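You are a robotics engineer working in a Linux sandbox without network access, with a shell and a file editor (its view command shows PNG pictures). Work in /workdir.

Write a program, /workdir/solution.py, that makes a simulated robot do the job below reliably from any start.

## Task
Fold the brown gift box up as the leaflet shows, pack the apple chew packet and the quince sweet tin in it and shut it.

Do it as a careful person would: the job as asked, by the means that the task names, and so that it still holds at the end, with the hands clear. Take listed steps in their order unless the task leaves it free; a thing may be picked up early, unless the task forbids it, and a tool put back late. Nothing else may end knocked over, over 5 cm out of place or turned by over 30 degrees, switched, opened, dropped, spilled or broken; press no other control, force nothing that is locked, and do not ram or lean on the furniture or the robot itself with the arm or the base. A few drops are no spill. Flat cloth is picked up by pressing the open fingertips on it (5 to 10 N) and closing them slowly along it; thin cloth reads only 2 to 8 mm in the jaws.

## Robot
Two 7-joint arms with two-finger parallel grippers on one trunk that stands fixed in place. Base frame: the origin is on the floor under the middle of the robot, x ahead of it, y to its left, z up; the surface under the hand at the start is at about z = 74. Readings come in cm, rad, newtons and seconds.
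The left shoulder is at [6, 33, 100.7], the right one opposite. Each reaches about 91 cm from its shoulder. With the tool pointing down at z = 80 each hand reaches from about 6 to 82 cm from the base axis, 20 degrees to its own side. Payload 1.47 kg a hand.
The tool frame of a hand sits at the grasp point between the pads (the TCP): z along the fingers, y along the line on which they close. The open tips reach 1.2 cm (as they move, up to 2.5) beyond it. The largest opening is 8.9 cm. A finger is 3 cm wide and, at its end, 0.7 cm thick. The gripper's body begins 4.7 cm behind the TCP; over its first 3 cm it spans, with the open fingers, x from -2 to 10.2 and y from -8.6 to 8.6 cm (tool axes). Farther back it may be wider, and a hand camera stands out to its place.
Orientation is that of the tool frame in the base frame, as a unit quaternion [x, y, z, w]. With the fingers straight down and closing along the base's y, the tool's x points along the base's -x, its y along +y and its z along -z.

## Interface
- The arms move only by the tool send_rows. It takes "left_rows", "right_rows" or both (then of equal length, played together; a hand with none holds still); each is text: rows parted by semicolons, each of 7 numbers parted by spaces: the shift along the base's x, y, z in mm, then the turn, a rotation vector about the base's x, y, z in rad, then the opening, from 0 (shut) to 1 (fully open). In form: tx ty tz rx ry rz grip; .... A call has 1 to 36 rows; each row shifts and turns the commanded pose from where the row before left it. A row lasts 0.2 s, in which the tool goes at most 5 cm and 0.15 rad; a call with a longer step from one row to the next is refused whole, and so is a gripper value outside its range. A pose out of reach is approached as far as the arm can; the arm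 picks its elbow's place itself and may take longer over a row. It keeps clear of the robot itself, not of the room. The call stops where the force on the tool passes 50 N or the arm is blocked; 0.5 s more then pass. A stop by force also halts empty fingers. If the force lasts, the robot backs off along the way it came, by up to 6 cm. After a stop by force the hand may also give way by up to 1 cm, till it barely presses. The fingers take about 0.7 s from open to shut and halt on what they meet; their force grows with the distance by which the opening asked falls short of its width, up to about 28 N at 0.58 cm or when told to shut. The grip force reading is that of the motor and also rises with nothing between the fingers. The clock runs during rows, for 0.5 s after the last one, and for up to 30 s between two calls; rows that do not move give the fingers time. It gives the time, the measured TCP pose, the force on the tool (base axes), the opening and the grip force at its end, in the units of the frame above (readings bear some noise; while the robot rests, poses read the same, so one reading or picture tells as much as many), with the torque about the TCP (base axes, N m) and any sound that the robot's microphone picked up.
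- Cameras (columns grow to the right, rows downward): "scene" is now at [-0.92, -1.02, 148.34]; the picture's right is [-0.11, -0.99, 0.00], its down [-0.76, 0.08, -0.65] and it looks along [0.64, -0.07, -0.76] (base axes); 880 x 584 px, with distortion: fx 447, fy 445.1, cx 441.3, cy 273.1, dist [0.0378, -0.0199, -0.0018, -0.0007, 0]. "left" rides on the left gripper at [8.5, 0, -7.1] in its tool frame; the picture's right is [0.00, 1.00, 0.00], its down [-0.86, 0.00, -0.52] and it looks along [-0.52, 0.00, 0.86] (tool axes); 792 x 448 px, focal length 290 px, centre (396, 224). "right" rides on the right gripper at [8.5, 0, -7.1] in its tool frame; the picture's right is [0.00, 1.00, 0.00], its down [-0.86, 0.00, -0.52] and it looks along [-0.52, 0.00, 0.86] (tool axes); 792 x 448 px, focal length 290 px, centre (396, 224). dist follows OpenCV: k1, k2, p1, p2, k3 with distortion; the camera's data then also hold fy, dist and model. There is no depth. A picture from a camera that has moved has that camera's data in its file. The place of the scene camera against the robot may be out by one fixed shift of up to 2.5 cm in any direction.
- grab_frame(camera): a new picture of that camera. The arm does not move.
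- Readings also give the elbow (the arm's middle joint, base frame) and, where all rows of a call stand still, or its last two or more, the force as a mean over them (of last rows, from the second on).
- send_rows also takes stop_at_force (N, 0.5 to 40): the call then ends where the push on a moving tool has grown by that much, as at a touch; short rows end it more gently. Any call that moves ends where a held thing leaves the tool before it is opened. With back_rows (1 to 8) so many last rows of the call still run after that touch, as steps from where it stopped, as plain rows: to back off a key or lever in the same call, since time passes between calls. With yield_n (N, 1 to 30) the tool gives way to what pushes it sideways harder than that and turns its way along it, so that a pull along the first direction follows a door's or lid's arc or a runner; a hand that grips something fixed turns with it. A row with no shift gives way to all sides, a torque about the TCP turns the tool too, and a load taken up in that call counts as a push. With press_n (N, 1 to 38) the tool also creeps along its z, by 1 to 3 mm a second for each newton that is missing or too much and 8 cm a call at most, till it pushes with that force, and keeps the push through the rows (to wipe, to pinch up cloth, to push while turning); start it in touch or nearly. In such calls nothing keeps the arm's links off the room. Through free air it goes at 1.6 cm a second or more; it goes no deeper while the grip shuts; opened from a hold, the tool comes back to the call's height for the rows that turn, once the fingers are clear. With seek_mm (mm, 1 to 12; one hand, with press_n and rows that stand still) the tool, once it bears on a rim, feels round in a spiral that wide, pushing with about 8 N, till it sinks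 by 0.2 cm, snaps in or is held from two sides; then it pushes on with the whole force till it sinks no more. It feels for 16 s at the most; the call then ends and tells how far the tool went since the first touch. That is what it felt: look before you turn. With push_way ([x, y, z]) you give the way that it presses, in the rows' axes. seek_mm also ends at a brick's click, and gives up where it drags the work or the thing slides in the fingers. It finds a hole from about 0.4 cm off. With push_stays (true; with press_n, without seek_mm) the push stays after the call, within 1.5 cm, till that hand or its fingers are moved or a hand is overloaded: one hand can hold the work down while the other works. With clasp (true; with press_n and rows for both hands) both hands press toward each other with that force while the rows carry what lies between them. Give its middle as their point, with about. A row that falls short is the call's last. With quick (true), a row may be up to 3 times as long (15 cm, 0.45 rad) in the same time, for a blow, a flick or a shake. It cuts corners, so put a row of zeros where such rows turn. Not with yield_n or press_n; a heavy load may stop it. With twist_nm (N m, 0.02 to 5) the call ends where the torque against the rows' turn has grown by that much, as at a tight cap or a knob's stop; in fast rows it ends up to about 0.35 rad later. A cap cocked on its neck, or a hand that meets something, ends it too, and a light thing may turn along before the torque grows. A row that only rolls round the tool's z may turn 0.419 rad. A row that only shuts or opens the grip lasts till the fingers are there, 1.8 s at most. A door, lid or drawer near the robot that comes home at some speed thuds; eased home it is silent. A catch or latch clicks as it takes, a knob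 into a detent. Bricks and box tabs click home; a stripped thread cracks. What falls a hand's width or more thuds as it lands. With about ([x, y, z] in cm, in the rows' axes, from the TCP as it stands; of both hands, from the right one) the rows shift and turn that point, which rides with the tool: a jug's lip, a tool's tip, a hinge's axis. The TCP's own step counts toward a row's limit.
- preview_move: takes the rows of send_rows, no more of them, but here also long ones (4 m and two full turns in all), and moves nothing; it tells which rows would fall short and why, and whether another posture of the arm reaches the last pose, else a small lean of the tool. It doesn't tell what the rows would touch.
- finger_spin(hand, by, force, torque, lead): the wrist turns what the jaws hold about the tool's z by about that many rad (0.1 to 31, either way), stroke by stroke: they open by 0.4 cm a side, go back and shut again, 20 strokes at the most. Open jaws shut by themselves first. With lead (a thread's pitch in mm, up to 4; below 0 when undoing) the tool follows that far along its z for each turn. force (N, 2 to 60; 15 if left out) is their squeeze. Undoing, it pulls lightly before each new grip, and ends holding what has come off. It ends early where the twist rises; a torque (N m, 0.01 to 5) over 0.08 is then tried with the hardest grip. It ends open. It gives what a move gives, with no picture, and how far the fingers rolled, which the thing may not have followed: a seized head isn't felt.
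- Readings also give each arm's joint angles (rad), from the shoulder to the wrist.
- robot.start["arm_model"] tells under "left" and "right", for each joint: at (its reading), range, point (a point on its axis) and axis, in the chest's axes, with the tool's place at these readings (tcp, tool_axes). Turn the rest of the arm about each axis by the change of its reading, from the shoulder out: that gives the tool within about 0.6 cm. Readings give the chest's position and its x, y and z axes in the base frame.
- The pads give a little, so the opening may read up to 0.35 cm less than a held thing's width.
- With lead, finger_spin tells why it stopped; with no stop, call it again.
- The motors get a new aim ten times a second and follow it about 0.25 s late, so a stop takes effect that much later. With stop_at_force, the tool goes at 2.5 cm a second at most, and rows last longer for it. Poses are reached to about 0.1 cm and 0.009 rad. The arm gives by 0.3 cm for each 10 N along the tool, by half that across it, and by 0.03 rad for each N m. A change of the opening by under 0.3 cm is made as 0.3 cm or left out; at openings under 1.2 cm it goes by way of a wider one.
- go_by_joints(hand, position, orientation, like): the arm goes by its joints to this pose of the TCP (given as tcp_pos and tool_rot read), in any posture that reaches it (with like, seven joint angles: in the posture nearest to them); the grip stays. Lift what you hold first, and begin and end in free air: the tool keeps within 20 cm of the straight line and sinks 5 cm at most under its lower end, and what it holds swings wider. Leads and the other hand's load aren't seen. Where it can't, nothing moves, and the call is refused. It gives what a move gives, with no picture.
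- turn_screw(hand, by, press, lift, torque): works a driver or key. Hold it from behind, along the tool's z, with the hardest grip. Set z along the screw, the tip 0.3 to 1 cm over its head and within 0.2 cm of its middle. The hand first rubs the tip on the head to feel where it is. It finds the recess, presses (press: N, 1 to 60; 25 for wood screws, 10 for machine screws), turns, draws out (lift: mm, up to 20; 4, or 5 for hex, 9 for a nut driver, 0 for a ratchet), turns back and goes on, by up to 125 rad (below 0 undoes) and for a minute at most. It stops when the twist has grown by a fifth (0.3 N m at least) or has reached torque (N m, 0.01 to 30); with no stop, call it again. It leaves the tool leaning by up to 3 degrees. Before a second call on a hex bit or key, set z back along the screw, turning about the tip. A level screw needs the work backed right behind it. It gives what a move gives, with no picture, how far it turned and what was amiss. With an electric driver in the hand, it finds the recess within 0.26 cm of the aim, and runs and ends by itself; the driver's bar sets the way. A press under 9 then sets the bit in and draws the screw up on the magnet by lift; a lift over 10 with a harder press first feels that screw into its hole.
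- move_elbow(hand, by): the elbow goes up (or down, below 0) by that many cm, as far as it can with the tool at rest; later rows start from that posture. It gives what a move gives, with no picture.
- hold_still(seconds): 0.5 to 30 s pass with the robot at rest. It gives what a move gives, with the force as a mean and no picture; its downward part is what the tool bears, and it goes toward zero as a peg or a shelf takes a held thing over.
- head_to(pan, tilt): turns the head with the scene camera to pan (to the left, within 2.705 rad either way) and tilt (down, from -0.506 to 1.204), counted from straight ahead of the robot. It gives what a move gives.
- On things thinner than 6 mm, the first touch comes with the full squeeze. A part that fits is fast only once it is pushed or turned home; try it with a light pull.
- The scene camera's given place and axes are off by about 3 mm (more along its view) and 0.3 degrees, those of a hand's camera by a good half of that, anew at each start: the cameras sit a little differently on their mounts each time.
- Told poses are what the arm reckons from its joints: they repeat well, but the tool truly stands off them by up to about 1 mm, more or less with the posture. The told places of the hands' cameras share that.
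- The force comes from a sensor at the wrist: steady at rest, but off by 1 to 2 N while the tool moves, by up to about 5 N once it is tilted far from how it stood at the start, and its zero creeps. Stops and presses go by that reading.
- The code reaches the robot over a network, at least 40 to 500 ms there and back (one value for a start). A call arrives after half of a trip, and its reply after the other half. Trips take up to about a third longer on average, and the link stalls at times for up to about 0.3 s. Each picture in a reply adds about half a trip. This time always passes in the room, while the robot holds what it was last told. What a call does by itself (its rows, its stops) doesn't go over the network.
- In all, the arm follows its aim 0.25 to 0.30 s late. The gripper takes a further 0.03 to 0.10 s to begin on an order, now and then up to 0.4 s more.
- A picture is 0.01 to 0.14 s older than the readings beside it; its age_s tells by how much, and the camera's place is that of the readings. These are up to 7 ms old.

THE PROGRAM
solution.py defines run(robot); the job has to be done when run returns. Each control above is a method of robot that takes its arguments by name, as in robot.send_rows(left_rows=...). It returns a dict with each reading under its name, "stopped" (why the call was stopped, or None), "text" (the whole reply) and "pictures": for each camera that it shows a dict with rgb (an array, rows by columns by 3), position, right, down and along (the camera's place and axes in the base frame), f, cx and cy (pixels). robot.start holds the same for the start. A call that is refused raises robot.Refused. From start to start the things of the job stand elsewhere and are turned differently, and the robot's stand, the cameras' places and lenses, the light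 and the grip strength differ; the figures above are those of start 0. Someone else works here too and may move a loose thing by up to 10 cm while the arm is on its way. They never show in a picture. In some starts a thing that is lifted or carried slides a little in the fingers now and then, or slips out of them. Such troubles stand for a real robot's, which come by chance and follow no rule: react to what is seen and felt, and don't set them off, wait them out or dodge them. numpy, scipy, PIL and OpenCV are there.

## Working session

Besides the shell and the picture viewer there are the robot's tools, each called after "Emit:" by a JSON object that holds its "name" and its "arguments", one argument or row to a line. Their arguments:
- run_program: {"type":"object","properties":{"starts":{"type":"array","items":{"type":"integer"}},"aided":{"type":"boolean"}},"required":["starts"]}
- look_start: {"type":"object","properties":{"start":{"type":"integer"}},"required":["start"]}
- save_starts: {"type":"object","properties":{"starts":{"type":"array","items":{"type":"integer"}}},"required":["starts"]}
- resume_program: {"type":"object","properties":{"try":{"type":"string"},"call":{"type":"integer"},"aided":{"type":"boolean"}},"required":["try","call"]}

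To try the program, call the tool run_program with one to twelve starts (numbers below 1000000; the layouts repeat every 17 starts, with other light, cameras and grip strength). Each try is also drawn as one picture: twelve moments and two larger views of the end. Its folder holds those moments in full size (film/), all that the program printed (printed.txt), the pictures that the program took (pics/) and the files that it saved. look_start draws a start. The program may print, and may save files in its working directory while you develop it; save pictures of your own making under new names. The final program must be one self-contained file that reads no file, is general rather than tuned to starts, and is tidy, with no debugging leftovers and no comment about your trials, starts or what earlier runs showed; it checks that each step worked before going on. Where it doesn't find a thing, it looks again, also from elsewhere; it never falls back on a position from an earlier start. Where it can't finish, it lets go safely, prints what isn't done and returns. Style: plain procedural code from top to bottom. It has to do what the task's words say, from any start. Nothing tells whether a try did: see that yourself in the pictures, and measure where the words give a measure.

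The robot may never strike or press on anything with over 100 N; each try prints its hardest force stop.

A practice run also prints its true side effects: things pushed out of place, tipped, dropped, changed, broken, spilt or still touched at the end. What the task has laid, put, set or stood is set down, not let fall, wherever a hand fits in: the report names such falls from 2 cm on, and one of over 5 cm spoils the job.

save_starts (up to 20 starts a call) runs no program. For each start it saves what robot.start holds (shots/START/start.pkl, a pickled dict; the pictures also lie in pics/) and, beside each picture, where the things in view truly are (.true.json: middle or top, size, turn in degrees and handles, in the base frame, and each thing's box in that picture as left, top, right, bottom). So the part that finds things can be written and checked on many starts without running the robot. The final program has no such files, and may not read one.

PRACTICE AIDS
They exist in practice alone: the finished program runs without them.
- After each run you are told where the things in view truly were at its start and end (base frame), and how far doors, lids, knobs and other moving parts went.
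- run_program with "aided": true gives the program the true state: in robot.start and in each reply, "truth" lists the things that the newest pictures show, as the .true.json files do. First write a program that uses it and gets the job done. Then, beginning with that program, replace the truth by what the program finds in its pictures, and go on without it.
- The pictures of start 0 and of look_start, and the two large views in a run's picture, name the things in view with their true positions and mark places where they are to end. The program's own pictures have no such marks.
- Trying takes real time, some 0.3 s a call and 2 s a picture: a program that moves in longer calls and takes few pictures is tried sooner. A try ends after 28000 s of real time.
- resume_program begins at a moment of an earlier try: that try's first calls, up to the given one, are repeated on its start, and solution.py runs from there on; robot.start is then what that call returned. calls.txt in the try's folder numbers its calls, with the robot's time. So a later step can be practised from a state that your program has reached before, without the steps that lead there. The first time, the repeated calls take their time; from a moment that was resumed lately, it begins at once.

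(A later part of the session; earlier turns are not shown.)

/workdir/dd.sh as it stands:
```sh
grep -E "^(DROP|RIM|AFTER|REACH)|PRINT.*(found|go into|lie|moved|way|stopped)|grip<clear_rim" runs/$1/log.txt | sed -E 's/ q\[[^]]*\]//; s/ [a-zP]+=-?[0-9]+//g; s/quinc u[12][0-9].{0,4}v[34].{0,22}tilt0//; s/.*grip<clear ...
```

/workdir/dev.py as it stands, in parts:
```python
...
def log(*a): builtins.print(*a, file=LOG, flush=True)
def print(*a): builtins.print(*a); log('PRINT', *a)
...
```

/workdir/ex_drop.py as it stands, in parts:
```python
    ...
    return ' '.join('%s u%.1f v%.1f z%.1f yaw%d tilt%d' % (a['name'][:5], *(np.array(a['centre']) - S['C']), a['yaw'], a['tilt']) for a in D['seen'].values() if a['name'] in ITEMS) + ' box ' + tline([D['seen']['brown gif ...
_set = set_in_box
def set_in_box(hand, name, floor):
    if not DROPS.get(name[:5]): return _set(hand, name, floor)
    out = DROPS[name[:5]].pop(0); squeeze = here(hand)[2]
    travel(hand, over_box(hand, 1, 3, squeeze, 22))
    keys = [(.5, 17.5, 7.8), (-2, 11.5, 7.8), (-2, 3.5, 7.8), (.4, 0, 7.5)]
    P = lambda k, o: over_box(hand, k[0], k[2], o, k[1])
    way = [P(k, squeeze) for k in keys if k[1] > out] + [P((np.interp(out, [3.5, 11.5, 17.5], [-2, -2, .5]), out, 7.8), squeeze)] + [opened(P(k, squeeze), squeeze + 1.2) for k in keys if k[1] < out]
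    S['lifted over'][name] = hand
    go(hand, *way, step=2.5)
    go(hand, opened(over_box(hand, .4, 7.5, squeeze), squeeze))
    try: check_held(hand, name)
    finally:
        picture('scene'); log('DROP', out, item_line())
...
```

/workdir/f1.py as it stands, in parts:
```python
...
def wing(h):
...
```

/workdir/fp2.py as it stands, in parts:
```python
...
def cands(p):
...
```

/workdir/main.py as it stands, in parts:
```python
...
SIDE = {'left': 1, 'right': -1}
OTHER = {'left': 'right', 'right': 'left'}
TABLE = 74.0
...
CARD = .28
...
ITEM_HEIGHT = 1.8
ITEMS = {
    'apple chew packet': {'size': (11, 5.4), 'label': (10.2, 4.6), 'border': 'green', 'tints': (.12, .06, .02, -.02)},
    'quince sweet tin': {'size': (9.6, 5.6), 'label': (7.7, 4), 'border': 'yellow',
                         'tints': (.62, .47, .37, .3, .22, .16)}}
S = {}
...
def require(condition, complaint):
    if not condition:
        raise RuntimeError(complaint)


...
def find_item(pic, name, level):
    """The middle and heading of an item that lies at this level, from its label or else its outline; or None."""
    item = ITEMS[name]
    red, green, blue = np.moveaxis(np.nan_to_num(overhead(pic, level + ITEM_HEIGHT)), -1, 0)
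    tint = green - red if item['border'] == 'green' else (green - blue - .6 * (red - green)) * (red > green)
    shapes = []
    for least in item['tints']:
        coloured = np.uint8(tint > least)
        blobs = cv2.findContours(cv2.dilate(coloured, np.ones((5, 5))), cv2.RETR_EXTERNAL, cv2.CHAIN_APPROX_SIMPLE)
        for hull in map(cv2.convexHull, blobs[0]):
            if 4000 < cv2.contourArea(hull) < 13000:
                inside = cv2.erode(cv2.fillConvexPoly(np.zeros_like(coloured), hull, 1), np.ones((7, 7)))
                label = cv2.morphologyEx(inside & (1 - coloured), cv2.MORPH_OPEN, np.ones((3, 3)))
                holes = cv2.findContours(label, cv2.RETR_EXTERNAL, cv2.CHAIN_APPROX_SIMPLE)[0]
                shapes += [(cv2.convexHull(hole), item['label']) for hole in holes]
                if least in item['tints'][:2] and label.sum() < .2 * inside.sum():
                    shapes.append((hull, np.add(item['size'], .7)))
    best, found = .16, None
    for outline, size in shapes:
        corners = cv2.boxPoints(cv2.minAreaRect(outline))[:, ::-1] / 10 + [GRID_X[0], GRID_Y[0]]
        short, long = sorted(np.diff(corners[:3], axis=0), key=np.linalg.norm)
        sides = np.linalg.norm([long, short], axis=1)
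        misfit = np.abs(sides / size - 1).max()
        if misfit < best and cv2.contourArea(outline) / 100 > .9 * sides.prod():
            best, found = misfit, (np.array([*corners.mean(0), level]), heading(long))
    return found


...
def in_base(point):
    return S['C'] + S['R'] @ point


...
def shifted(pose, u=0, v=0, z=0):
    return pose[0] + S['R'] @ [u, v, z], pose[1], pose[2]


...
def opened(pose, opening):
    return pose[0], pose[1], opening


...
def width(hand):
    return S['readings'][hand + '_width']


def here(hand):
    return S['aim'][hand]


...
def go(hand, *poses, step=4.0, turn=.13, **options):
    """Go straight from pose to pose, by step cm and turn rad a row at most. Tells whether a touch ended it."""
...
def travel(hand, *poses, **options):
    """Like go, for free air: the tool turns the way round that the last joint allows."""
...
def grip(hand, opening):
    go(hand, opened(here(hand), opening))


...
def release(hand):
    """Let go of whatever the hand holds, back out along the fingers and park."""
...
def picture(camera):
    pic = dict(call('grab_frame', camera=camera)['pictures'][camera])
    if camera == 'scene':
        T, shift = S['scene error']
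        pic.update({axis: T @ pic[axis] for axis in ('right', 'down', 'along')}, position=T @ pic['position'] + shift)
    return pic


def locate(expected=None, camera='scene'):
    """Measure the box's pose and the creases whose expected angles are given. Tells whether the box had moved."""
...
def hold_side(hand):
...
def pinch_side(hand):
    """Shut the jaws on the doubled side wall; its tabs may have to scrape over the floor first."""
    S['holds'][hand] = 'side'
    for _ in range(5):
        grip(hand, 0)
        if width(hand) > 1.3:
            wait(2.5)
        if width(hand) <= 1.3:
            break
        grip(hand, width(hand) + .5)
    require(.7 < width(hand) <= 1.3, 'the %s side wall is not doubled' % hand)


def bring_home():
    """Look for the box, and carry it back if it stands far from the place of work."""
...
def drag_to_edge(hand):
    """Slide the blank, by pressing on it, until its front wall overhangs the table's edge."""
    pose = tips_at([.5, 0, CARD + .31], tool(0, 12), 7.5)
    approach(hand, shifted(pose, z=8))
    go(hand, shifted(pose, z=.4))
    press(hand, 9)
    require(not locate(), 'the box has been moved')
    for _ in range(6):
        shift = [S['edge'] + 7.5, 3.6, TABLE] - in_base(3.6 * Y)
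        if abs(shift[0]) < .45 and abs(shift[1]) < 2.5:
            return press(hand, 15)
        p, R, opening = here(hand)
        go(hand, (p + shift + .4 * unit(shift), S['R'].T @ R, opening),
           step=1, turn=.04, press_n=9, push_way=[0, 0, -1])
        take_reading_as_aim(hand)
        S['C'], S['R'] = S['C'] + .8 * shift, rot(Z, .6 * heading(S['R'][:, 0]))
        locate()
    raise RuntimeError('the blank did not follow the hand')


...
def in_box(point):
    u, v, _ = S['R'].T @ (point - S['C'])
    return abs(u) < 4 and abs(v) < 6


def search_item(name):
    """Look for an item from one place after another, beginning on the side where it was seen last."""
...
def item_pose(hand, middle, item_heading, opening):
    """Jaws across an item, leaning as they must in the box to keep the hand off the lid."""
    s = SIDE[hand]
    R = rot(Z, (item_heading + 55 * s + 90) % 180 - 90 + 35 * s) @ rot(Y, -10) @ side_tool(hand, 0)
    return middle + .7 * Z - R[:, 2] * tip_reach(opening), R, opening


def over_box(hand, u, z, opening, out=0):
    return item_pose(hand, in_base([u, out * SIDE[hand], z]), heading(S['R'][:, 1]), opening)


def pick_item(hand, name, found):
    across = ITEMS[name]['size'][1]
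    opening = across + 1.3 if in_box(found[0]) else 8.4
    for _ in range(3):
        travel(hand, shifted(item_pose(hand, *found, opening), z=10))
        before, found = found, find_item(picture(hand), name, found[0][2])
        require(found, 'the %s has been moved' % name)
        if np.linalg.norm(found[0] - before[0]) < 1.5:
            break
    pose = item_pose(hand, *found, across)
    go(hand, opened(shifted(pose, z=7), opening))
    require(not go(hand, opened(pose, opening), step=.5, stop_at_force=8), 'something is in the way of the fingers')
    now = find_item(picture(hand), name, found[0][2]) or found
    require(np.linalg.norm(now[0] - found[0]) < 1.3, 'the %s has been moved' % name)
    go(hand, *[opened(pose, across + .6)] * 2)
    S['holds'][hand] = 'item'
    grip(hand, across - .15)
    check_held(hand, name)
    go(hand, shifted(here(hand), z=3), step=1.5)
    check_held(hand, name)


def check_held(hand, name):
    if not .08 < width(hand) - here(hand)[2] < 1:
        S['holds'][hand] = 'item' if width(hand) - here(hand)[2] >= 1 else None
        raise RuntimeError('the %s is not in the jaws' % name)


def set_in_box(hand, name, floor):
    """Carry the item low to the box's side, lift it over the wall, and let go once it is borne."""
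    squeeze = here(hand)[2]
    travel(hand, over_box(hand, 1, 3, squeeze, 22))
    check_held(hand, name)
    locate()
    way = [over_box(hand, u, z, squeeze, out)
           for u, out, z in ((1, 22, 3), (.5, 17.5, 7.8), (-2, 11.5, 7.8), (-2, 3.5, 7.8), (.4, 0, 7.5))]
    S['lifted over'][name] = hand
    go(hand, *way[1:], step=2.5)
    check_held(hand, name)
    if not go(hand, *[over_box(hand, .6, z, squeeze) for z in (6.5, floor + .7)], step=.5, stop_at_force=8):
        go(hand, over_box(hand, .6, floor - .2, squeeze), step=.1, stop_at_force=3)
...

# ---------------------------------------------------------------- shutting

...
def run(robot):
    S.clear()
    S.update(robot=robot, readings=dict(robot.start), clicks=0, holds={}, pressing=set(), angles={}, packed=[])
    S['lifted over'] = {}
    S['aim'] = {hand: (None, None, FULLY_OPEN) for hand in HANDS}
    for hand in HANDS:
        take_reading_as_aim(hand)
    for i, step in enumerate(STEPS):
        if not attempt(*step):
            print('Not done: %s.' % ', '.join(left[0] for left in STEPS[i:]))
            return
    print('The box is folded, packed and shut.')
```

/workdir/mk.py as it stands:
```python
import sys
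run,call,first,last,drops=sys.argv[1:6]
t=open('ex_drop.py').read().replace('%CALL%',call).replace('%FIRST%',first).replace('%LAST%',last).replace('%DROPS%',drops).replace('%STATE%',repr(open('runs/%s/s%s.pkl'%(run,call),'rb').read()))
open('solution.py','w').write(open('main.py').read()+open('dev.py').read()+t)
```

View /workdir/v.png

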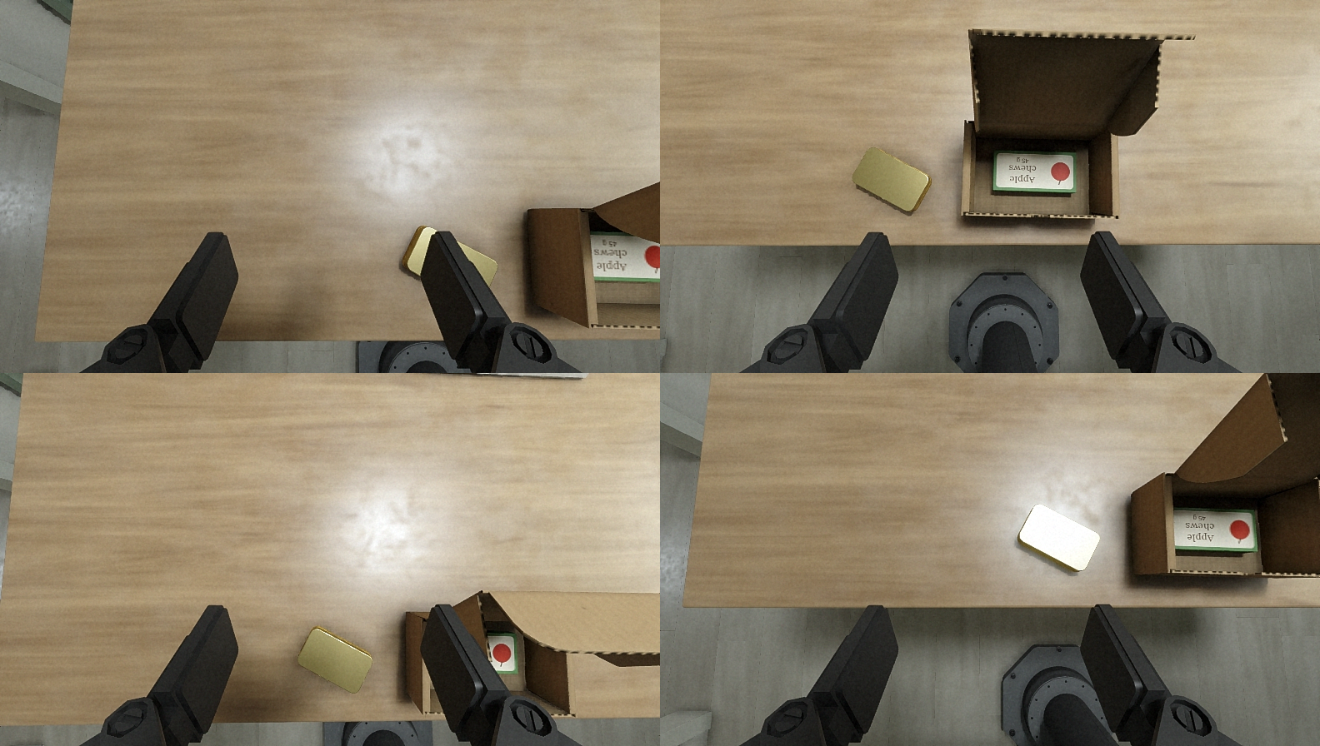

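```bash
cd /workdir && for r in runs/030_* runs/031_* runs/03[3-6]_*; do grep -A1 -E "grip<pick_item" $r/log.txt | grep -v '^--' | sed -E 's/.* ([lr]) p\[.* w([0-9.]+) g([0-9]+).*/\1\2:\3/' | paste -sd' '; done | tr '\n' '|' | fold -w 200; echo; cat > ud.py <<'E'
import pickle,cv2,numpy as np,re,fp2,main as M
ks=[int(re.search(r'd(\d+)',l).group(1)) for l in open('runs/036_start206/log.txt') if l.startswith('ITEM')][-10:]
def load(k):
    d=pickle.load(open('runs/036_start206/d%02d.pkl'%k,'rb')); (cam,p),=d['pics'].items(); p['rgb']=cv2.imdecode(p['rgb'],1); return p
fp2.load=load
for k in ks:
    _,pos,o=fp2.cands(k); print(k,pos.round(),[(c['kind'],c['t'],round(c['mis'],2),round(c['hfill'],2),c['c'].round(1).tolist(),int(c['h'])) for c in o if c['name']=='quinc'])
R=pickle.load(open('cands.pkl','rb'))
print([(c['p'][5:-4],c['name'],c['t'],round(c['hfill'],2),c['c'].round().tolist()) for p,pos,o in R for c in o if c['kind']=='O' and c['hfill']>.88 and (c['name']=='quinc' or c['t']>0)])
E
python ud.py | sed 's/np.float64//g'
```

```text
r5.53:5 r5.53:5 l5.72:19 l5.72:18|r5.47:9 r5.47:8 l5.76:18 l5.76:18|r5.52:5 r5.52:5 l5.71:18 l5.71:18|r5.48:8 r5.48:7 l5.71:19 l5.71:18|r5.53:4 r5.53:4 r5.53:5 r5.53:5 l5.72:18 l5.72:18|r5.52:5 r5.52:
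5 l5.71:18 l5.71:17|r5.52:6 r5.52:6 l5.71:18 l5.71:18|r5.53:5 r5.53:5 l5.72:18 l5.72:18|r5.52:8 r5.52:7 l5.71:18 l5.71:18|r5.47:7 r5.47:7 l5.73:19 l5.73:18|r5.47:7 r5.47:7 l5.73:18 l5.73:18|r5.52:6 r5
.52:6 l5.74:18 l5.74:18|r5.52:5 r5.52:5 r5.52:5 r5.52:5|r5.52:5 r5.47:4 r5.52:5 r5.52:4 r5.52:4 r5.52:4 r5.52:5 r5.52:5 l5.71:18 l5.71:18|r5.52:5 r5.52:5 r5.52:6 r5.52:5 r5.52:4 r5.52:5 r5.52:6 r5.52:
5 r5.52:5 r5.52:6|r5.52:5 r5.52:5 r5.52:6 r5.24:0 r5.52:5 r5.52:5 r5.52:6 r5.52:6 l5.71:19 l5.71:18 l5.71:18 l5.71:18 l5.71:18 l5.71:18|
86 [ 60.  33. 104.] []
87 [ 60. -33. 104.] []
88 [ 50.   6. 108.] [('O', 0.3, (0.02), (0.95), [53.6, 19.1], 62), ('O', 0.22, (0.06), (0.94), [53.6, 19.1], 62)]
89 [ 50.  -6. 108.] [('O', 0.37, (0.05), (0.95), [54.1, 18.5], 61), ('O', 0.3, (0.07), (0.94), [54.1, 18.6], 61), ('O', 0.22, (0.08), (0.95), [54.1, 18.6], 61)]
90 [ 65.  20. 110.] [('O', 0.3, (0.04), (0.95), [54.0, 19.2], 62), ('O', 0.22, (0.08), (0.95), [53.9, 19.3], 61), ('L', 0.22, (0.14), (0.67), [49.5, 27.4], 45), ('L', 0.22, (0.13), (0.8), [47.6, 31.5], 81)]
91 [ 65. -20. 110.] [('O', 0.3, (0.15), (0.69), [52.4, 18.5], 88)]
92 [ 62.  45. 108.] [('O', 0.3, (0.08), (0.95), [54.0, 19.7], 62), ('O', 0.22, (0.09), (0.94), [54.0, 19.7], 61)]
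93 [ 62. -45. 108.] []
94 [ 48.  28. 106.] []
95 [ 48. -28. 106.] []
[('029_start105/pics/006_right', 'quinc', 0.16, (0.93), [57.0, -14.0]), ('029_start105/pics/012_right', 'quinc', 0.16, (0.89), [57.0, -13.0]), ('030_start103/pics/016_right', 'quinc', 0.16, (0.94), [33.0, -16.0]), ('031_start211/pics/007_right', 'apple', 0.02, (0.98), [63.0, -36.0]), ('031_start211/pics/013_right', 'apple', 0.02, (0.96), [63.0, -35.0]), ('031_start211/pics/284_right', 'apple', 0.02, (0.98), [54.0, -0.0]), ('031_start211/pics/284_right', 'apple', 0.02, (0.99), [54.0, 0.0]), ('032_start305/pics/007_right', 'apple', 0.02, (0.98), [65.0, -36.0]), ('032_start311/pics/017_right', 'quinc', 0.16, (0.91), [33.0, -11.0]), ('032_start318/pics/000_right', 'quinc', 0.22, (0.93), [92.0, -17.0]), ('032_start324/pics/016_right', 'quinc', 0.16, (0.9), [33.0, -15.0])]
```

```bash
cd /workdir && python - <<'E'
s=open('main.py').read()
a=s.index("def pick_item(hand, name, found):"); b=s.index("# ---------------------------------------------------------------- shutting")
s=s[:a]+'''def pick_item(hand, name, found):
    across = ITEMS[name]['size'][1]
    opening = across + 1.3 if in_box(found[0]) else 8.4
    for _ in range(3):
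        travel(hand, shifted(item_pose(hand, *found, opening), u=-2, z=10))
        before, found = found, find_item(picture(hand), name, found[0][2]) or found
        if np.linalg.norm(found[0] - before[0]) < 1.5:
            break
    pose = item_pose(hand, *found, across)
    go(hand, opened(shifted(pose, z=6), opening))
    require(not go(hand, opened(pose, opening), step=.5, stop_at_force=8), 'something is in the way of the fingers')
    now = find_item(picture(hand), name, found[0][2]) or found
    require(np.linalg.norm(now[0] - found[0]) < 1.3, 'the %s has been moved' % name)
    go(hand, *[opened(pose, across + .6)] * 2)
    grip(hand, across - .15)
    check_held(hand, name)
    go(hand, shifted(here(hand), z=3), step=1.5)
    check_held(hand, name)


def check_held(hand, name):
    excess = width(hand) - here(hand)[2]
    S['holds'][hand] = 'item' if excess > .08 else None
    require(.08 < excess < 1, 'the %s is not in the jaws' % name)


def way_over_wall(hand):
    """From beside the box to over its mouth, just clear of the side wall and ahead of the lid's wing."""
    return [over_box(hand, u, z, here(hand)[2], out)
            for u, out, z in ((1, 22, 3), (.5, 17.5, 7.8), (-2, 11.5, 7.8), (-2, 3.5, 7.8), (.4, 0, 7.5))]


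def carry_over_wall(hand, name):
    travel(hand, way_over_wall(hand)[0])
    check_held(hand, name)
    locate()
    S['lifted over'][name] = hand
    go(hand, *way_over_wall(hand), step=2.5)
    check_held(hand, name)


def set_in_box(hand, name, floor):
    """Lower the item, and let go once it is borne."""
    squeeze = here(hand)[2]
    if not go(hand, *[over_box(hand, .6, z, squeeze) for z in (6.5, floor + .7)], step=.5, stop_at_force=8):
        go(hand, over_box(hand, .6, floor - .2, squeeze), step=.1, stop_at_force=3)
    check_held(hand, name)
    if here(hand)[0][2] > over_box(hand, .6, floor + 1.8, squeeze)[0][2]:
        go(hand, *way_over_wall(hand)[::-1], step=2.5)
        raise RuntimeError('the %s does not go into the box' % name)
    grip(hand, squeeze + .85)
    S['holds'][hand] = None
    go(hand, shifted(here(hand), z=5), step=2)


def clear_rim(hand, name):
    """An item that has slipped out over a side wall may lean on it: feel for its upper end and lay it on the table."""
    squeeze = ITEMS[name]['size'][1] - .15
    travel(hand, over_box(hand, -2, 12, 8.4, 17))
    go(hand, *[over_box(hand, -2, 6.3, 8.4, out) for out in (17, 8.7)], step=1, stop_at_force=8)
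    go(hand, *[over_box(hand, -2, 6.3, squeeze + .75, 8.7)] * 3)
    grip(hand, squeeze)
    if width(hand) > squeeze + .08:
        S['holds'][hand] = 'item'
        way = ((-2, 9.5, 17), (0, 15, 16), (3, 29, 6.5))
        go(hand, *[over_box(hand, u, z, squeeze, out) for u, out, z in way], step=2)
    release(hand)
    bring_home()


def pack(name):
    """An item that lies in the box already has slipped; it is taken up once more and set down in its place."""
    floor = CARD + ITEM_HEIGHT * len(S['packed'])
    if name in S['lifted over']:
        clear_rim(S['lifted over'][name], name)
    found = search_item(name)
    inside = in_box(found[0])
    hand = 'left' if found[0][1] > S['C'][1] else 'right'
    release(OTHER[hand])
    if not (inside and name in S['taken anew']):
        if inside:
            S['taken anew'].add(name)
        pick_item(hand, name, (found[0] + inside * floor * Z, found[1]))
        if not inside:
            carry_over_wall(hand, name)
        set_in_box(hand, name, floor)
        travel(hand, over_box(hand, -1.4, 11.3, here(hand)[2]))
        found = find_item(picture(hand), name, TABLE + floor)
    release(hand)
    require(found and in_box(found[0]), 'the %s is not to be seen in the box' % name)
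    S['packed'].append(name)


'''+s[b:]
def rep(old,new):
    global s
    assert s.count(old)==1,old
    s=s.replace(old,new)
rep("item['tints'][:2]","item['tints'][:4]")
rep("""    'apple chew packet': {'size': (11, 5.4), 'label': (10.2, 4.6), 'border': 'green', 'tints': (.12, .06, .02, -.02)},""",
"""    'apple chew packet': {'size': (11, 5.4), 'label': (10.2, 4.6), 'border': 'green',
                          'tints': (.2, .12, .06, .02, -.02)},""")
rep("""    S['lifted over'] = {}
""","""    S['lifted over'], S['taken anew'] = {}, set()
""")
rep("""    for _ in range(5):
        try:
            if step""","""    for _ in range(6):
        try:
            if step""")
open('main.py','w').write(s)
t=open('ex_drop.py').read()
t=t.replace("_set = set_in_box\ndef set_in_box(hand, name, floor):","_set = carry_over_wall\ndef carry_over_wall(hand, name):").replace("return _set(hand, name, floor)","return _set(hand, name)")
t=t.replace("S['lifted over'] = {}","S['lifted over'] = {}; S['taken anew'] = set()")
t=t.replace("[3.5, 11.5, 17.5], [-2, -2, .5]","[0, 3.5, 11.5, 17.5], [.4, -2, -2, .5]")
open('ex_drop.py','w').write(t)
E
python mk.py 031_start206 252 12 15 "{'apple':[5,0.6],'quinc':[9.5,8,6.5,5,0.6]}"
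```

```text
(no output)
```

Emit:
{"name": "resume_program", "arguments": {
  "try": "031_start206",
  "call": 252,
  "aided": true
}}

```text
start 206: the program ran to its end; ended at 1608 s after 561 calls; force stops 1, the hardest at 50 N; side effects: gift packet was dropped, not set down; apple chew packet was let fall 7 cm into its place; picture: runs/037_start206/film.png
truly, at the start (base frame, cm): brown gift box middle [58.3, 7.7, 74.1], turned -71.0 degrees; apple chew packet middle [73.6, -29.5, 74.9], turned 94.0 degrees; brown gift box inside top [58.7, 7.8, 74.3], turned -71.0 degrees; quince sweet tin middle [74.1, 39.3, 74.9], turned -118.0 degrees
truly, at the end (base frame, cm): brown gift box middle [56.4, -0.4, 74.1], turned -98.0 degrees; apple chew packet middle [56.1, 0.5, 75.2], turned 78.0 degrees; brown gift box inside top [56.8, -0.4, 74.3], turned -98.0 degrees; quince sweet tin middle [61.6, 12.8, 74.9], turned -25.0 degrees; brown gift box right lid wing middle [60.7, -8.5, 86.0], turned to 96.5 degrees (shut 90.0, open 0.0); brown gift box right wall top middle [55.2, -8.8, 80.3], turned to 85.8 degrees (shut 90.0, open 0.0); brown gift box left wall top middle [57.6, 8.1, 80.3], turned to 86.4 degrees (shut 90.0, open 0.0); brown gift box right outer wall middle [55.1, -9.1, 77.2], turned to 89.6 degrees (shut 90.0, open 0.0); brown gift box left lid wing middle [62.8, 6.1, 86.0], turned to 99.0 degrees (shut 90.0, open 0.0); brown gift box left outer wall middle [57.7, 8.4, 77.2], turned to 89.5 degrees (shut 90.0, open 0.0); brown gift box left inner wall middle [57.6, 7.7, 77.3], turned to 92.9 degrees (shut 90.0, open 0.0); brown gift box left back ear middle [60.6, 7.6, 77.1], turned to 89.5 degrees (shut 90.0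, open 0.0); brown gift box tuck flap middle [64.0, -1.5, 92.0], turned to 61.9 degrees (shut 90.0, open 0.0); brown gift box lid middle [63.8, -1.4, 85.1], turned to -21.5 degrees (shut 90.0, open 0.0); brown gift box front wall middle [51.1, 0.4, 77.2], turned to 90.2 degrees (shut 90.0, open 0.0); brown gift box back wall middle [61.8, -1.1, 77.2], turned to 89.4 degrees (shut 90.0, open 0.0)
truly, parts that move: brown gift box right lid wing turns from 90 (shut) to 0 (open) degrees: 97.6 at the start, 96.5 to 97.6 on the way, 96.5 at the end; brown gift box left lid wing turns from 90 (shut) to 0 (open) degrees: 98.8 at the start, 98.5 to 129.7 on the way, 99 at the end; brown gift box right wall top turns from 90 (shut) to 0 (open) degrees: 88.2 at the start, 85.8 to 88.2 on the way, 85.8 at the end; brown gift box left wall top turns from 90 (shut) to 0 (open) degrees: 89.6 at the start, 86.1 to 89.7 on the way, 86.4 at the end; brown gift box right outer wall turns from 90 (shut) to 0 (open) degrees: 89.5 at the start, 89.5 to 90 on the way, 89.6 at the end; brown gift box left outer wall turns from 90 (shut) to 0 (open) degrees: 89.5 at the start, 89.5 to 90.1 on the way, 89.5 at the end; brown gift box right inner wall turns from 90 (shut) to 0 (open) degrees: 91.1 at the start, 91.1 to 93.5 on the way, 93.5 at the end; brown gift box left inner wall turns from 90 (shut) to 0 (open) degrees: 89.8 at the start, 89.8 to 94.1 on the way, 92.9 at the end
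While packing the apple chew packet: the apple chew packet is not in the jaws.
While packing the apple chew packet: the apple chew packet is not in the jaws.
While packing the apple chew packet: something is in the way of the fingers.
While packing the quince sweet tin: the quince sweet tin is not in the jaws.
While packing the quince sweet tin: the quince sweet tin is not in the jaws.
While packing the quince sweet tin: the left hand was stopped.
While packing the quince sweet tin: the left side wall is not doubled.
While packing the quince sweet tin: the quince sweet tin is not in the jaws.
While packing the quince sweet tin: something is in the way of the fingers.
While packing the quince sweet tin: something is in the way of the fingers.
While packing the quince sweet tin: something is in the way of the fingers.
While packing the quince sweet tin: something is in the way of the fingers.
While packing the quince sweet tin: something is in the way of the fingers.
While packing the quince sweet tin: something is in the way of the fingers.
While packing the quince sweet tin: something is in the way of the fingers.
While packing the quince sweet tin: something is in the way of the fingers.
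While packing the quince sweet tin: something is in the way of the fingers.
While packing the quince sweet tin: something is in the way of the fingers.
While packing the quince sweet tin: something is in the way of the fingers.
While packing the quince sweet tin: something is in the way of the fingers.
While packing the quince sweet tin: something is in the way of the fingers.
FAILED
```

```bash
cd /workdir && sed -i 's/found|go into|lie|moved|way|stopped/found|go into|seen|moved|way|stopped|lid/' dd.sh; sh dd.sh 037_start206
```

```text
DROP 5 apple u-2.0 v-5.0 z4.7 yaw89 tilt43  box 54.4,-0.2,-1
   w5.59 g7 | 54.4,-0.2,-1
RIM apple u2.5 v-24.3 z0.9 yaw89 tilt0  box 54.5,-0.3,0
DROP 0.6 apple u0.6 v0.0 z1.2 yaw89 tilt0  box 54.5,-0.3,0
   w5.28 g0 | 54.6,-0.3,1
RIM apple u0.6 v0.1 z1.2 yaw89 tilt0  box 54.6,-0.3,1
PRINT While packing the apple chew packet: something is in the way of the fingers.
   w5.28 g0 | 54.6,-0.1,1
RIM apple u0.6 v0.1 z1.2 yaw89 tilt0  box 54.6,-0.1,1
AFTER apple u0.6 v0.1 z1.2 yaw89 tilt0  box 54.6,-0.1,1
DROP 9.5 apple u0.6 v0.1 z1.2 yaw89 tilt0 quinc u5.2 v11.9 z2.8 yaw-12 tilt86 box 54.6,-0.1,1
   w5.44 g0 | 54.6,-0.1,1
RIM apple u0.6 v0.1 z1.2 yaw89 tilt0 quinc u5.2 v11.9 z2.8 yaw-12 tilt86 box 54.6,-0.1,1
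PRINT While packing the quince sweet tin: the left hand was stopped.
   w5.44 g0 | 54.2,0.0,0
RIM apple u0.6 v0.1 z1.2 yaw89 tilt0 quinc u6.1 v11.2 z2.8 yaw-9 tilt86 box 54.2,0.0,0
   w5.44 g0 | 54.3,0.0,0
RIM apple u0.6 v0.1 z1.2 yaw89 tilt0 quinc u7.6 v12.8 z0.9 yaw-25 tilt0 box 54.3,0.0,0
PRINT While packing the quince sweet tin: something is in the way of the fingers.
   w5.44 g0 | 54.5,-0.1,0
RIM apple u0.6 v0.2 z1.2 yaw88 tilt0 quinc u7.5 v12.9 z0.9 yaw-25 tilt0 box 54.5,-0.1,0
PRINT While packing the quince sweet tin: something is in the way of the fingers.
   w5.44 g0 | 54.4,0.0,-1
RIM apple u0.5 v0.3 z1.2 yaw88 tilt0 quinc u7.6 v12.8 z0.9 yaw-25 tilt0 box 54.4,0.0,-1
PRINT While packing the quince sweet tin: something is in the way of the fingers.
   w5.44 g0 | 54.3,-0.2,-1
RIM apple u0.5 v0.2 z1.2 yaw88 tilt0 quinc u7.6 v12.9 z0.9 yaw-25 tilt0 box 54.3,-0.2,-1
PRINT While packing the quince sweet tin: something is in the way of the fingers.
   w5.44 g0 | 54.7,0.0,2
RIM apple u0.5 v0.4 z1.2 yaw89 tilt0 quinc u7.4 v12.8 z0.9 yaw-25 tilt0 box 54.7,0.0,2
PRINT While packing the quince sweet tin: something is in the way of the fingers.
   w5.47 g0 | 56.2,-0.4,-6
RIM apple u0.4 v0.4 z1.2 yaw87 tilt0 quinc u7.6 v12.8 z0.9 yaw-25 tilt0 box 54.3,0.0,0
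PRINT While packing the quince sweet tin: something is in the way of the fingers.
   w5.44 g0 | 54.3,-0.2,-1
RIM apple u0.2 v0.4 z1.2 yaw87 tilt0 quinc u7.6 v12.9 z0.9 yaw-25 tilt0 box 54.3,-0.2,-1
PRINT While packing the quince sweet tin: something is in the way of the fingers.
   w5.44 g0 | 54.4,0.0,-1
RIM apple u0.3 v0.5 z1.2 yaw87 tilt0 quinc u7.5 v12.8 z0.9 yaw-25 tilt0 box 54.4,0.0,-1
PRINT While packing the quince sweet tin: something is in the way of the fingers.
   w5.44 g0 | 54.5,0.0,0
RIM apple u0.3 v0.5 z1.2 yaw87 tilt0 quinc u7.5 v12.8 z0.9 yaw-25 tilt0 box 54.5,0.0,0
PRINT While packing the quince sweet tin: something is in the way of the fingers.
   w5.44 g0 | 54.3,-0.2,-1
RIM apple u0.2 v0.5 z1.2 yaw86 tilt0 quinc u7.5 v12.9 z0.9 yaw-25 tilt0 box 54.3,-0.2,-1
PRINT While packing the quince sweet tin: something is in the way of the fingers.
   w5.44 g0 | 54.7,-0.1,2
RIM apple u0.1 v0.8 z1.2 yaw88 tilt0 quinc u7.4 v12.9 z0.9 yaw-25 tilt0 box 54.7,-0.1,2
PRINT While packing the quince sweet tin: something is in the way of the fingers.
   w5.47 g0 | 56.0,-0.4,-4
```

```bash
cd /workdir && awk '/^RIM/{n++} n==2' runs/037_start206/log.txt | sed -E 's/ q\[[^]]*\]//; s/ [a-zP]+=-?[0-9]+//g' | grep -E "ITEM|pick_item|set_in|PRINT|STOP|LOC" | cut -c1-150; echo; awk '/^RIM/{n++} n==4' runs/037_start206/log.txt | sed -E 's/ q\[[^]]*\]//; s/ [a-zP]+=-?[0-9]+//g' | grep -E "ITEM|pick_item|set_in|PRINT|STOP|hold_side" | cut -c1-150 | head -14; grep -E "set_in_box" runs/030_start103/log.txt | sed -E 's/ q\[[^]]*\]//; s/ [a-zP]+=-?[0-9]+//g' | cut -c1-120 | sed -n 3,10p
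```

```text
ITEM d18 apple None ([54.9, -0.2, 75.2], 89.0)
ITEM d19 apple None ([54.9, -0.2, 75.2], 89.0)
ITEM d20 apple (array([55.2 , -0.15, 74.  ]), 89) ([54.9, -0.2, 75.2], 89.0)
. 83 722s travel<pick_item<pack l p[52.9 -0.2 86.8] F[-0.  1. -0.] w6.67 g0 | 54.6,-0.3,1
ITEM d21 apple (array([55.  , -0.1 , 74.28]), 90) ([54.9, -0.2, 75.2], 89.0)
. 85 724s pick_item<pack<<genexpr> l p[54.7 -0.  83.2] F[0. 1. 0.] w6.67 g0 | 54.6,-0.3,1
. 86 727s pick_item<pack<<genexpr> l p[54.7 -0.2 77.9] F[0. 0. 1.] w6.67 g0 | 54.5,-0.2,0
STOP 86 pick_item<pack<<genexpr> stopped in row 12 (left hand): the force on the tool changed by as muc
PRINT While packing the apple chew packet: something is in the way of the fingers.
LOC d22 search_box<bring_home<<genexpr> was 54.32,-0.29,0.2 fit 54.12,-0.03,0.2 q107 far q107 {} | 54.4,-0.1,0
LOC d23 search_box<bring_home<clear_rim<clear_ri was 54.22,-0.16,0.2 fit 54.34,-0.10,0.5 q105 far q105 {} | 54.6,-0.1,1

ITEM d37 quinc (array([59.73, 11.78, 74.  ]), 169) ([59.5, 11.8, 76.8], -12.0)
. 145 835s travel<pick_item<pack l p[57.7 11.6 86.1] F[1. 1. 0.] w8.45 g0 | 54.8,-0.1,0
ITEM d38 quinc None ([59.5, 11.8, 76.8], -12.0)
. 147 836s pick_item<pack<<genexpr> l p[59.6 11.4 82.8] F[ 0.  1. -0.] w8.45 g0 | 56.2,0.0,-8
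. 148 839s pick_item<pack<<genexpr> l p[59.6 11.4 76.8] F[0. 1. 0.] w8.45 g1 | 56.4,-0.1,-10
ITEM d39 quinc None ([59.5, 11.8, 76.8], -12.0)
. 150 841s pick_item<pack<<genexpr> l p[59.6 11.4 77. ] F[ 0. -1.  3.] w6.19 g1 | 56.7,0.9,-12
. 151 842s grip<pick_item<pack l p[59.6 11.3 77. ] F[-1. -1.  4.] w5.52 g1 | 56.8,1.3,-12
PRINT While packing the quince sweet tin: the quince sweet tin is not in the jaws.
. 156 855s travel<approach<hold_side<bring_home l p[55.6 10.4 86.6] F[0. 0. 0.] w3.48 g0 | 57.5,1.0,-16
LOC d41 approach<hold_side<bring_home<<genexpr> was 57.31,1.16,-16.4 fit 57.25,1.16,-16.2 q79 far q79 {} | 57.5,1.0,-16
. 158 858s hold_side<bring_home<<genexpr> l p[59.4  9.3 82.4] F[1. 0. 1.] w3.48 g0 | 57.5,1.0,-16
STOP 158 hold_side<bring_home<<genexpr> stopped in row 4 (left hand): the force on the tool passed its limit a
PRINT While packing the quince sweet tin: the left hand was stopped.
. 245 541s set_in_box<pack r p[53.6 -0.4 84.3] F[ 0. -1. -1.] w5.53 g5 | 53.9,-0.3,0
. 246 545s set_in_box<pack r p[53.8 -0.4 77.9] F[ 1. -0.  1.] w5.53 g5 | 53.9,-0.3,0
. 247 546s set_in_box<pack r p[53.8 -0.3 77.8] F[ 0. -1.  1.] w5.53 g5 | 53.8,-0.3,0
STOP 247 set_in_box<pack stopped in row 4 (right hand): the force on the tool changed by as muc
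. 248 547s grip<set_in_box<pack r p[53.8 -0.4 77.9] F[ 0. -0.  0.] w6.08 g0 | 53.6,-0.4,1
. 249 548s set_in_box<pack r p[53.8 -0.4 82.8] F[-0. -1. -0.] w6.08 g0 | 53.6,-0.4,1
. 265 575s travel<set_in_box<pack l p[51.8 21.4 79.9] F[ 1.  1. -1.] w5.72 g18 | 53.6,-0.4,1
LOC d39 set_in_box<pack was 53.46,-0.48,0.9 fit 53.32,-0.54,0.8 q111 far q111 {} | 53.6,-0.4,1
```

```bash
cd /workdir && python - <<'E'
s=open('main.py').read()
def rep(old,new):
    global s
    assert s.count(old)==1,old
    s=s.replace(old,new)
rep("""    require(not go(hand, opened(pose, opening), step=.5, stop_at_force=8), 'something is in the way of the fingers')
""","""    touched = go(hand, opened(pose, opening), step=.5, stop_at_force=8)
    require(in_box(found[0]) or not touched, 'something is in the way of the fingers')
""")
rep("""    go(hand, *[opened(pose, across + .6)] * 2)
""","""    go(hand, *[opened(here(hand), across + .6)] * 2)
""")
rep('''def pack(name):
''','''def make_room(hand):
    """This hand draws the box toward its own side, away from an item that lies too close to be taken."""
    release(OTHER[hand])
    hold_side(hand)
    go(hand, shifted(here(hand), v=8 * SIDE[hand]), step=1.5)
    S['C'] = in_base(8 * SIDE[hand] * Y)
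    release(hand)


def pack(name):
''')
rep("""    hand = 'left' if found[0][1] > S['C'][1] else 'right'
    release(OTHER[hand])
""","""    hand = 'left' if found[0][1] > S['C'][1] else 'right'
    if not inside and abs(found[0][1] - S['C'][1]) < 17:
        make_room(OTHER[hand])
    release(OTHER[hand])
""")
open('main.py','w').write(s)
E
python mk.py 031_start206 252 12 15 "{'apple':[14.5,0.6],'quinc':[13,8,6.5,5,0.6]}"
```

```text
(no output)
```

Emit:
{"name": "resume_program", "arguments": {
  "try": "031_start206",
  "call": 252,
  "aided": true
}}

```text
start 206: the program crashed; ended at 1268 s after 385 calls; force stops 0; side effects: gift packet was dropped, not set down; apple chew packet was let fall 7 cm into its place; picture: runs/038_start206/film.png
truly, at the start (base frame, cm): brown gift box middle [58.3, 7.7, 74.1], turned -71.0 degrees; apple chew packet middle [73.6, -29.5, 74.9], turned 94.0 degrees; brown gift box inside top [58.7, 7.8, 74.3], turned -71.0 degrees; quince sweet tin middle [74.1, 39.3, 74.9], turned -118.0 degrees
truly, at the end (base frame, cm): brown gift box middle [54.7, 0.0, 74.1], turned -91.0 degrees; apple chew packet middle [54.6, -0.4, 75.2], turned 88.0 degrees; brown gift box inside top [55.1, 0.0, 74.3], turned -91.0 degrees; quince sweet tin middle [55.5, -0.3, 77.0], turned -95.0 degrees; brown gift box right lid wing middle [59.9, -7.5, 86.0], turned to 97.2 degrees (shut 90.0, open 0.0); brown gift box left lid wing middle [60.2, 7.3, 86.0], turned to 97.0 degrees (shut 90.0, open 0.0); brown gift box left wall top middle [54.8, 8.5, 80.3], turned to 89.4 degrees (shut 90.0, open 0.0); brown gift box right wall top middle [54.5, -8.5, 80.3], turned to 85.9 degrees (shut 90.0, open 0.0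); brown gift box left outer wall middle [54.8, 8.9, 77.2], turned to 89.5 degrees (shut 90.0, open 0.0); brown gift box right outer wall middle [54.5, -8.8, 77.2], turned to 89.6 degrees (shut 90.0, open 0.0); brown gift box left inner wall middle [54.8, 8.2, 77.3], turned to 89.9 degrees (shut 90.0, open 0.0); brown gift box right inner wall middle [54.5, -8.1, 77.3], turned to 93.5 degrees (shut 90.0, open 0.0); brown gift box tuck flap middle [62.4, -0.1, 92.1], turned to 59.7 degrees (shut 90.0, open 0.0); brown gift box lid middle [62.1, -0.1, 85.1], turned to -21.6 degrees (shut 90.0, open 0.0); brown gift box front wall middle [49.3, 0.1, 77.2], turned to 90.5 degrees (shut 90.0, open 0.0); brown gift box back wall middle [60.1, -0.1, 77.2], turned to 89.4 degrees (shut 90.0, open 0.0)
truly, parts that move: brown gift box right lid wing turns from 90 (shut) to 0 (open) degrees: 97.6 at the start, 97.2 to 97.6 on the way, 97.2 at the end; brown gift box left lid wing turns from 90 (shut) to 0 (open) degrees: 98.8 at the start, 97 to 98.8 on the way, 97 at the end; brown gift box right wall top turns from 90 (shut) to 0 (open) degrees: 88.2 at the start, 85.9 to 88.4 on the way, 85.9 at the end; brown gift box left wall top turns from 90 (shut) to 0 (open) degrees: 89.6 at the start, 89.4 to 89.6 on the way, 89.4 at the end; brown gift box right outer wall turns from 90 (shut) to 0 (open) degrees: 89.5 at the start, 89.5 to 90 on the way, 89.6 at the end; brown gift box left outer wall turns from 90 (shut) to 0 (open) degrees: 89.5 at the start, 89.5 to 89.5 on the way, 89.5 at the end; brown gift box right inner wall turns from 90 (shut) to 0 (open) degrees: 91.1 at the start, 91.1 to 93.5 on the way, 93.5 at the end; brown gift box left inner wall turns from 90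 (shut) to 0 (open) degrees: 89.8 at the start, 89.8 to 89.9 on the way, 89.9 at the end
While packing the apple chew packet: the apple chew packet is not in the jaws.
While packing the apple chew packet: the apple chew packet is not in the jaws.
While packing the apple chew packet: the apple chew packet is not in the jaws.
While packing the quince sweet tin: the quince sweet tin is not in the jaws.
While packing the quince sweet tin: the quince sweet tin is not in the jaws.
While packing the quince sweet tin: the quince sweet tin is not in the jaws.
While packing the quince sweet tin: the quince sweet tin is not in the jaws.
While packing the quince sweet tin: the quince sweet tin is not in the jaws.
While packing the quince sweet tin: the quince sweet tin has been moved.
While packing the quince sweet tin: the quince sweet tin is not in the jaws.
While packing the quince sweet tin: the quince sweet tin is not in the jaws.
Traceback (most recent call last):
  File "solution.py", line 1243, in run
    if not any(attempt(*step) for _ in range(3) if DROPS.get(step[2][:5]) is not None): print('FAILED'); break
           ~~~^^^^^^^^^^^^^^^^^^^^^^^^^^^^^^^^^^^^^^^^^^^^^^^^^^^^^^^^^^^^^^^^^^^^^^^^
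  File "solution.py", line 1243, in <genexpr>
    if not any(attempt(*step) for _ in range(3) if DROPS.get(step[2][:5]) is not None): print('FAILED'); break
                                                             ~~~~^^^
IndexError: tuple index out of range
```

```bash
cd /workdir && sh dd.sh 038_start206 | head -30; grep -E " make_room" runs/038_start206/log.txt | sed -E 's/ q\[[^]]*\]//; s/ [a-zP]+=-?[0-9]+//g' | cut -c1-120 | head -5
```

```text
DROP 14.5 apple u19.5 v-29.3 z0.9 yaw93 tilt0  box 54.4,-0.2,-1
   w5.28 g0 | 54.7,-0.2,0
RIM apple u19.3 v-29.3 z0.9 yaw93 tilt0  box 54.7,-0.2,0
DROP 0.6 apple u0.4 v-0.5 z1.2 yaw90 tilt0  box 54.7,-0.2,0
   w5.24 g0 | 54.8,-0.2,1
RIM apple u0.4 v-0.5 z1.2 yaw91 tilt0  box 54.8,-0.2,1
   w5.24 g0 | 55.0,-0.2,2
RIM apple u0.4 v-0.5 z1.2 yaw91 tilt0  box 55.0,-0.2,2
AFTER apple u0.4 v-0.5 z1.2 yaw91 tilt0  box 55.0,-0.2,2
DROP 13 apple u0.3 v-0.7 z1.2 yaw92 tilt0 quinc u-2.2 v11.6 z4.2 yaw-88 tilt51 box 55.0,-0.4,2
   w5.76 g18 | 55.2,-0.5,1
RIM apple u0.4 v-0.5 z1.2 yaw91 tilt0 quinc u1.6 v33.8 z0.9 yaw-85 tilt0 box 55.2,-0.5,1
   w5.44 g0 | 55.2,-0.5,1
RIM apple u0.3 v-0.4 z1.2 yaw91 tilt0 quinc u2.0 v33.5 z0.9 yaw-76 tilt0 box 55.2,-0.5,1
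DROP 8 apple u0.3 v-0.4 z1.2 yaw91 tilt0 quinc u-2.0 v4.9 z5.4 yaw-89 tilt32 box 55.2,-0.5,1
   w5.71 g18 | 55.2,-0.5,1
RIM apple u0.2 v-0.4 z1.2 yaw91 tilt0 quinc u2.1 v24.4 z0.9 yaw-94 tilt0 box 55.2,-0.5,1
DROP 6.5 apple u0.2 v-0.4 z1.2 yaw91 tilt0 quinc u-2.2 v4.6 z5.3 yaw-89 tilt31 box 55.2,-0.5,1
   w5.71 g18 | 55.3,-0.5,1
RIM apple u0.3 v-0.5 z1.2 yaw90 tilt0 quinc u2.3 v24.2 z0.9 yaw-94 tilt0 box 55.3,-0.5,1
DROP 5 apple u0.3 v-0.5 z1.2 yaw90 tilt0 quinc u-2.1 v4.3 z5.2 yaw-88 tilt30 box 55.3,-0.5,1
   w5.64 g18 | 55.4,-0.5,0
RIM apple u0.3 v-0.5 z1.2 yaw88 tilt0 quinc u2.1 v23.2 z0.9 yaw-106 tilt0 box 55.6,-0.4,-1
PRINT While packing the quince sweet tin: the quince sweet tin has been moved.
   w5.47 g0 | 55.7,-0.4,-2
RIM apple u0.3 v-0.5 z1.2 yaw88 tilt0 quinc u7.5 v15.0 z0.9 yaw-105 tilt0 box 55.7,-0.4,-2
DROP 0.6 apple u0.2 v-0.4 z1.2 yaw88 tilt0 quinc u1.1 v0.0 z3.0 yaw-95 tilt0 box 55.4,-8.4,-2
   w5.44 g0 | 54.3,0.0,-1
RIM apple u0.2 v-0.4 z1.2 yaw89 tilt0 quinc u1.1 v-0.3 z3.0 yaw-94 tilt0 box 54.3,0.0,-1
   w5.44 g0 | 54.7,0.0,-1
. 298 1111s make_room<pack<<genexpr> r p[ 56.2 -16.9  79.6] F[ 0. -0.  1.] w0.96 g28 | 55.4,-8.4,-2
```

```bash
cd /workdir && for n in 2 10; do awk -v N=$n '/^RIM/{n++} n==N' runs/038_start206/log.txt | sed -E 's/ q\[[^]]*\]//; s/ [a-zP]+=-?[0-9]+//g; s/<+genexpr>//' | grep -E "ITEM.*array|pick_item|set_in|PRINT|STOP" | cut -c1-120; echo; done
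```

```text
ITEM d18 apple (array([55.15, -0.7 , 74.  ]), 90) ([54.9, -0.7, 75.2], 91.0)
. 69 691s travel<pick_item<pack r p[52.8 -0.7 86.8] F[ 1. -0.  0.] w6.76 g0 | 54.8,-0.2,1
ITEM d19 apple (array([55.02, -0.51, 74.28]), 91) ([54.9, -0.7, 75.2], 91.0)
. 71 692s pick_item<pack r p[54.6 -0.5 83.2] F[ 1. -0.  0.] w6.76 g0 | 54.8,-0.2,1
. 72 695s pick_item<pack r p[54.7 -0.4 78.9] F[1. 0. 1.] w6.76 g0 | 54.8,-0.2,1
STOP 72 pick_item<pack stopped in row 11 (right hand): the force on the tool changed by as mu
ITEM d20 apple (array([55.  , -0.6 , 74.28]), 90) ([54.9, -0.7, 75.2], 91.0)
. 74 696s pick_item<pack r p[54.6 -0.5 78.9] F[0. 0. 0.] w6.04 g0 | 54.8,-0.2,1
. 75 698s grip<pick_item<pack r p[54.6 -0.5 78.9] F[0. 0. 0.] w5.24 g0 | 54.8,-0.2,1
PRINT While packing the apple chew packet: the apple chew packet is not in the jaws.

ITEM d84 quinc (array([55.32, -0.65, 74.  ]), 85) ([55.2, -0.3, 77.0], -94.0)
. 351 1209s travel<pick_item<pack r p[52.9 -0.7 88.6] F[ 0. -0.  1.] w6.88 g0 | 54.3,0.0,-1
ITEM d85 quinc (array([55.31, -0.13, 76.08]), 86) ([55.2, -0.3, 77.0], -94.0)
. 353 1211s pick_item<pack r p[54.9 -0.1 84.9] F[0. 0. 0.] w6.88 g0 | 54.3,0.0,-1
. 354 1214s pick_item<pack r p[55.  -0.  80.4] F[-1.  0.  2.] w6.88 g0 | 54.6,0.0,-1
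STOP 354 pick_item<pack stopped in row 12 (right hand): the force on the tool changed by as mu
ITEM d86 quinc (array([55.54, -0.34, 76.08]), 86) ([55.4, -0.3, 77.1], -94.0)
. 356 1215s pick_item<pack r p[54.9 -0.  80.4] F[ 0. -0.  0.] w6.19 g0 | 54.6,0.0,-1
. 357 1216s grip<pick_item<pack r p[54.9 -0.  80.4] F[ 0. -0.  0.] w5.52 g0 | 54.6,0.0,-1
PRINT While packing the quince sweet tin: the quince sweet tin is not in the jaws.
```

```bash
cd /workdir && awk 'length>120' main.py | wc -l; python -m pyflakes main.py 2>&1 | head -3; sed -n '/^# -* packing/,/^# -* shutting/p' main.py | sed -n '1,22p;112,150p'; sed -n '/^def run/,$p' main.py; wc -l main.py
```

```text
0
python3.13: No module named pyflakes
# ---------------------------------------------------------------- packing

def in_box(point):
    u, v, _ = S['R'].T @ (point - S['C'])
    return abs(u) < 4 and abs(v) < 6


def search_item(name):
    """Look for an item from one place after another, beginning on the side where it was seen last."""
    seen = S['sightings'][name]
    hands = HANDS if seen and seen[0][1] > 0 else HANDS[::-1]
    for x, y, z in ((60, 33, 104), (50, 6, 108), (65, 20, 110), (62, 45, 108), (48, 28, 106)):
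        for hand in hands:
            release(OTHER[hand])
            travel(hand, camera_over([x, y * SIDE[hand], z], [x + 3, y * SIDE[hand], TABLE]))
            found = find_item(picture(hand), name, TABLE)
            if found:
                S['sightings'][name] = found
                return found
    raise RuntimeError('the %s is not to be found' % name)




def pack(name):
    """An item that lies in the box already has slipped; it is taken up once more and set down in its place."""
    floor = CARD + ITEM_HEIGHT * len(S['packed'])
    if name in S['lifted over']:
        clear_rim(S['lifted over'][name], name)
    found = search_item(name)
    inside = in_box(found[0])
    hand = 'left' if found[0][1] > S['C'][1] else 'right'
    if not inside and abs(found[0][1] - S['C'][1]) < 17:
        make_room(OTHER[hand])
    release(OTHER[hand])
    if not (inside and name in S['taken anew']):
        if inside:
            S['taken anew'].add(name)
        pick_item(hand, name, (found[0] + inside * floor * Z, found[1]))
        if not inside:
            carry_over_wall(hand, name)
        set_in_box(hand, name, floor)
        travel(hand, over_box(hand, -1.4, 11.3, here(hand)[2]))
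        found = find_item(picture(hand), name, TABLE + floor)
    release(hand)
    require(found and in_box(found[0]), 'the %s is not to be seen in the box' % name)
    S['packed'].append(name)


# ---------------------------------------------------------------- shutting
def run(robot):
    S.clear()
    S.update(robot=robot, readings=dict(robot.start), clicks=0, holds={}, pressing=set(), angles={}, packed=[])
    S['lifted over'], S['taken anew'] = {}, set()
    S['aim'] = {hand: (None, None, FULLY_OPEN) for hand in HANDS}
    for hand in HANDS:
        take_reading_as_aim(hand)
    for i, step in enumerate(STEPS):
        if not attempt(*step):
            print('Not done: %s.' % ', '.join(left[0] for left in STEPS[i:]))
            return
    print('The box is folded, packed and shut.')
1167 main.py
```

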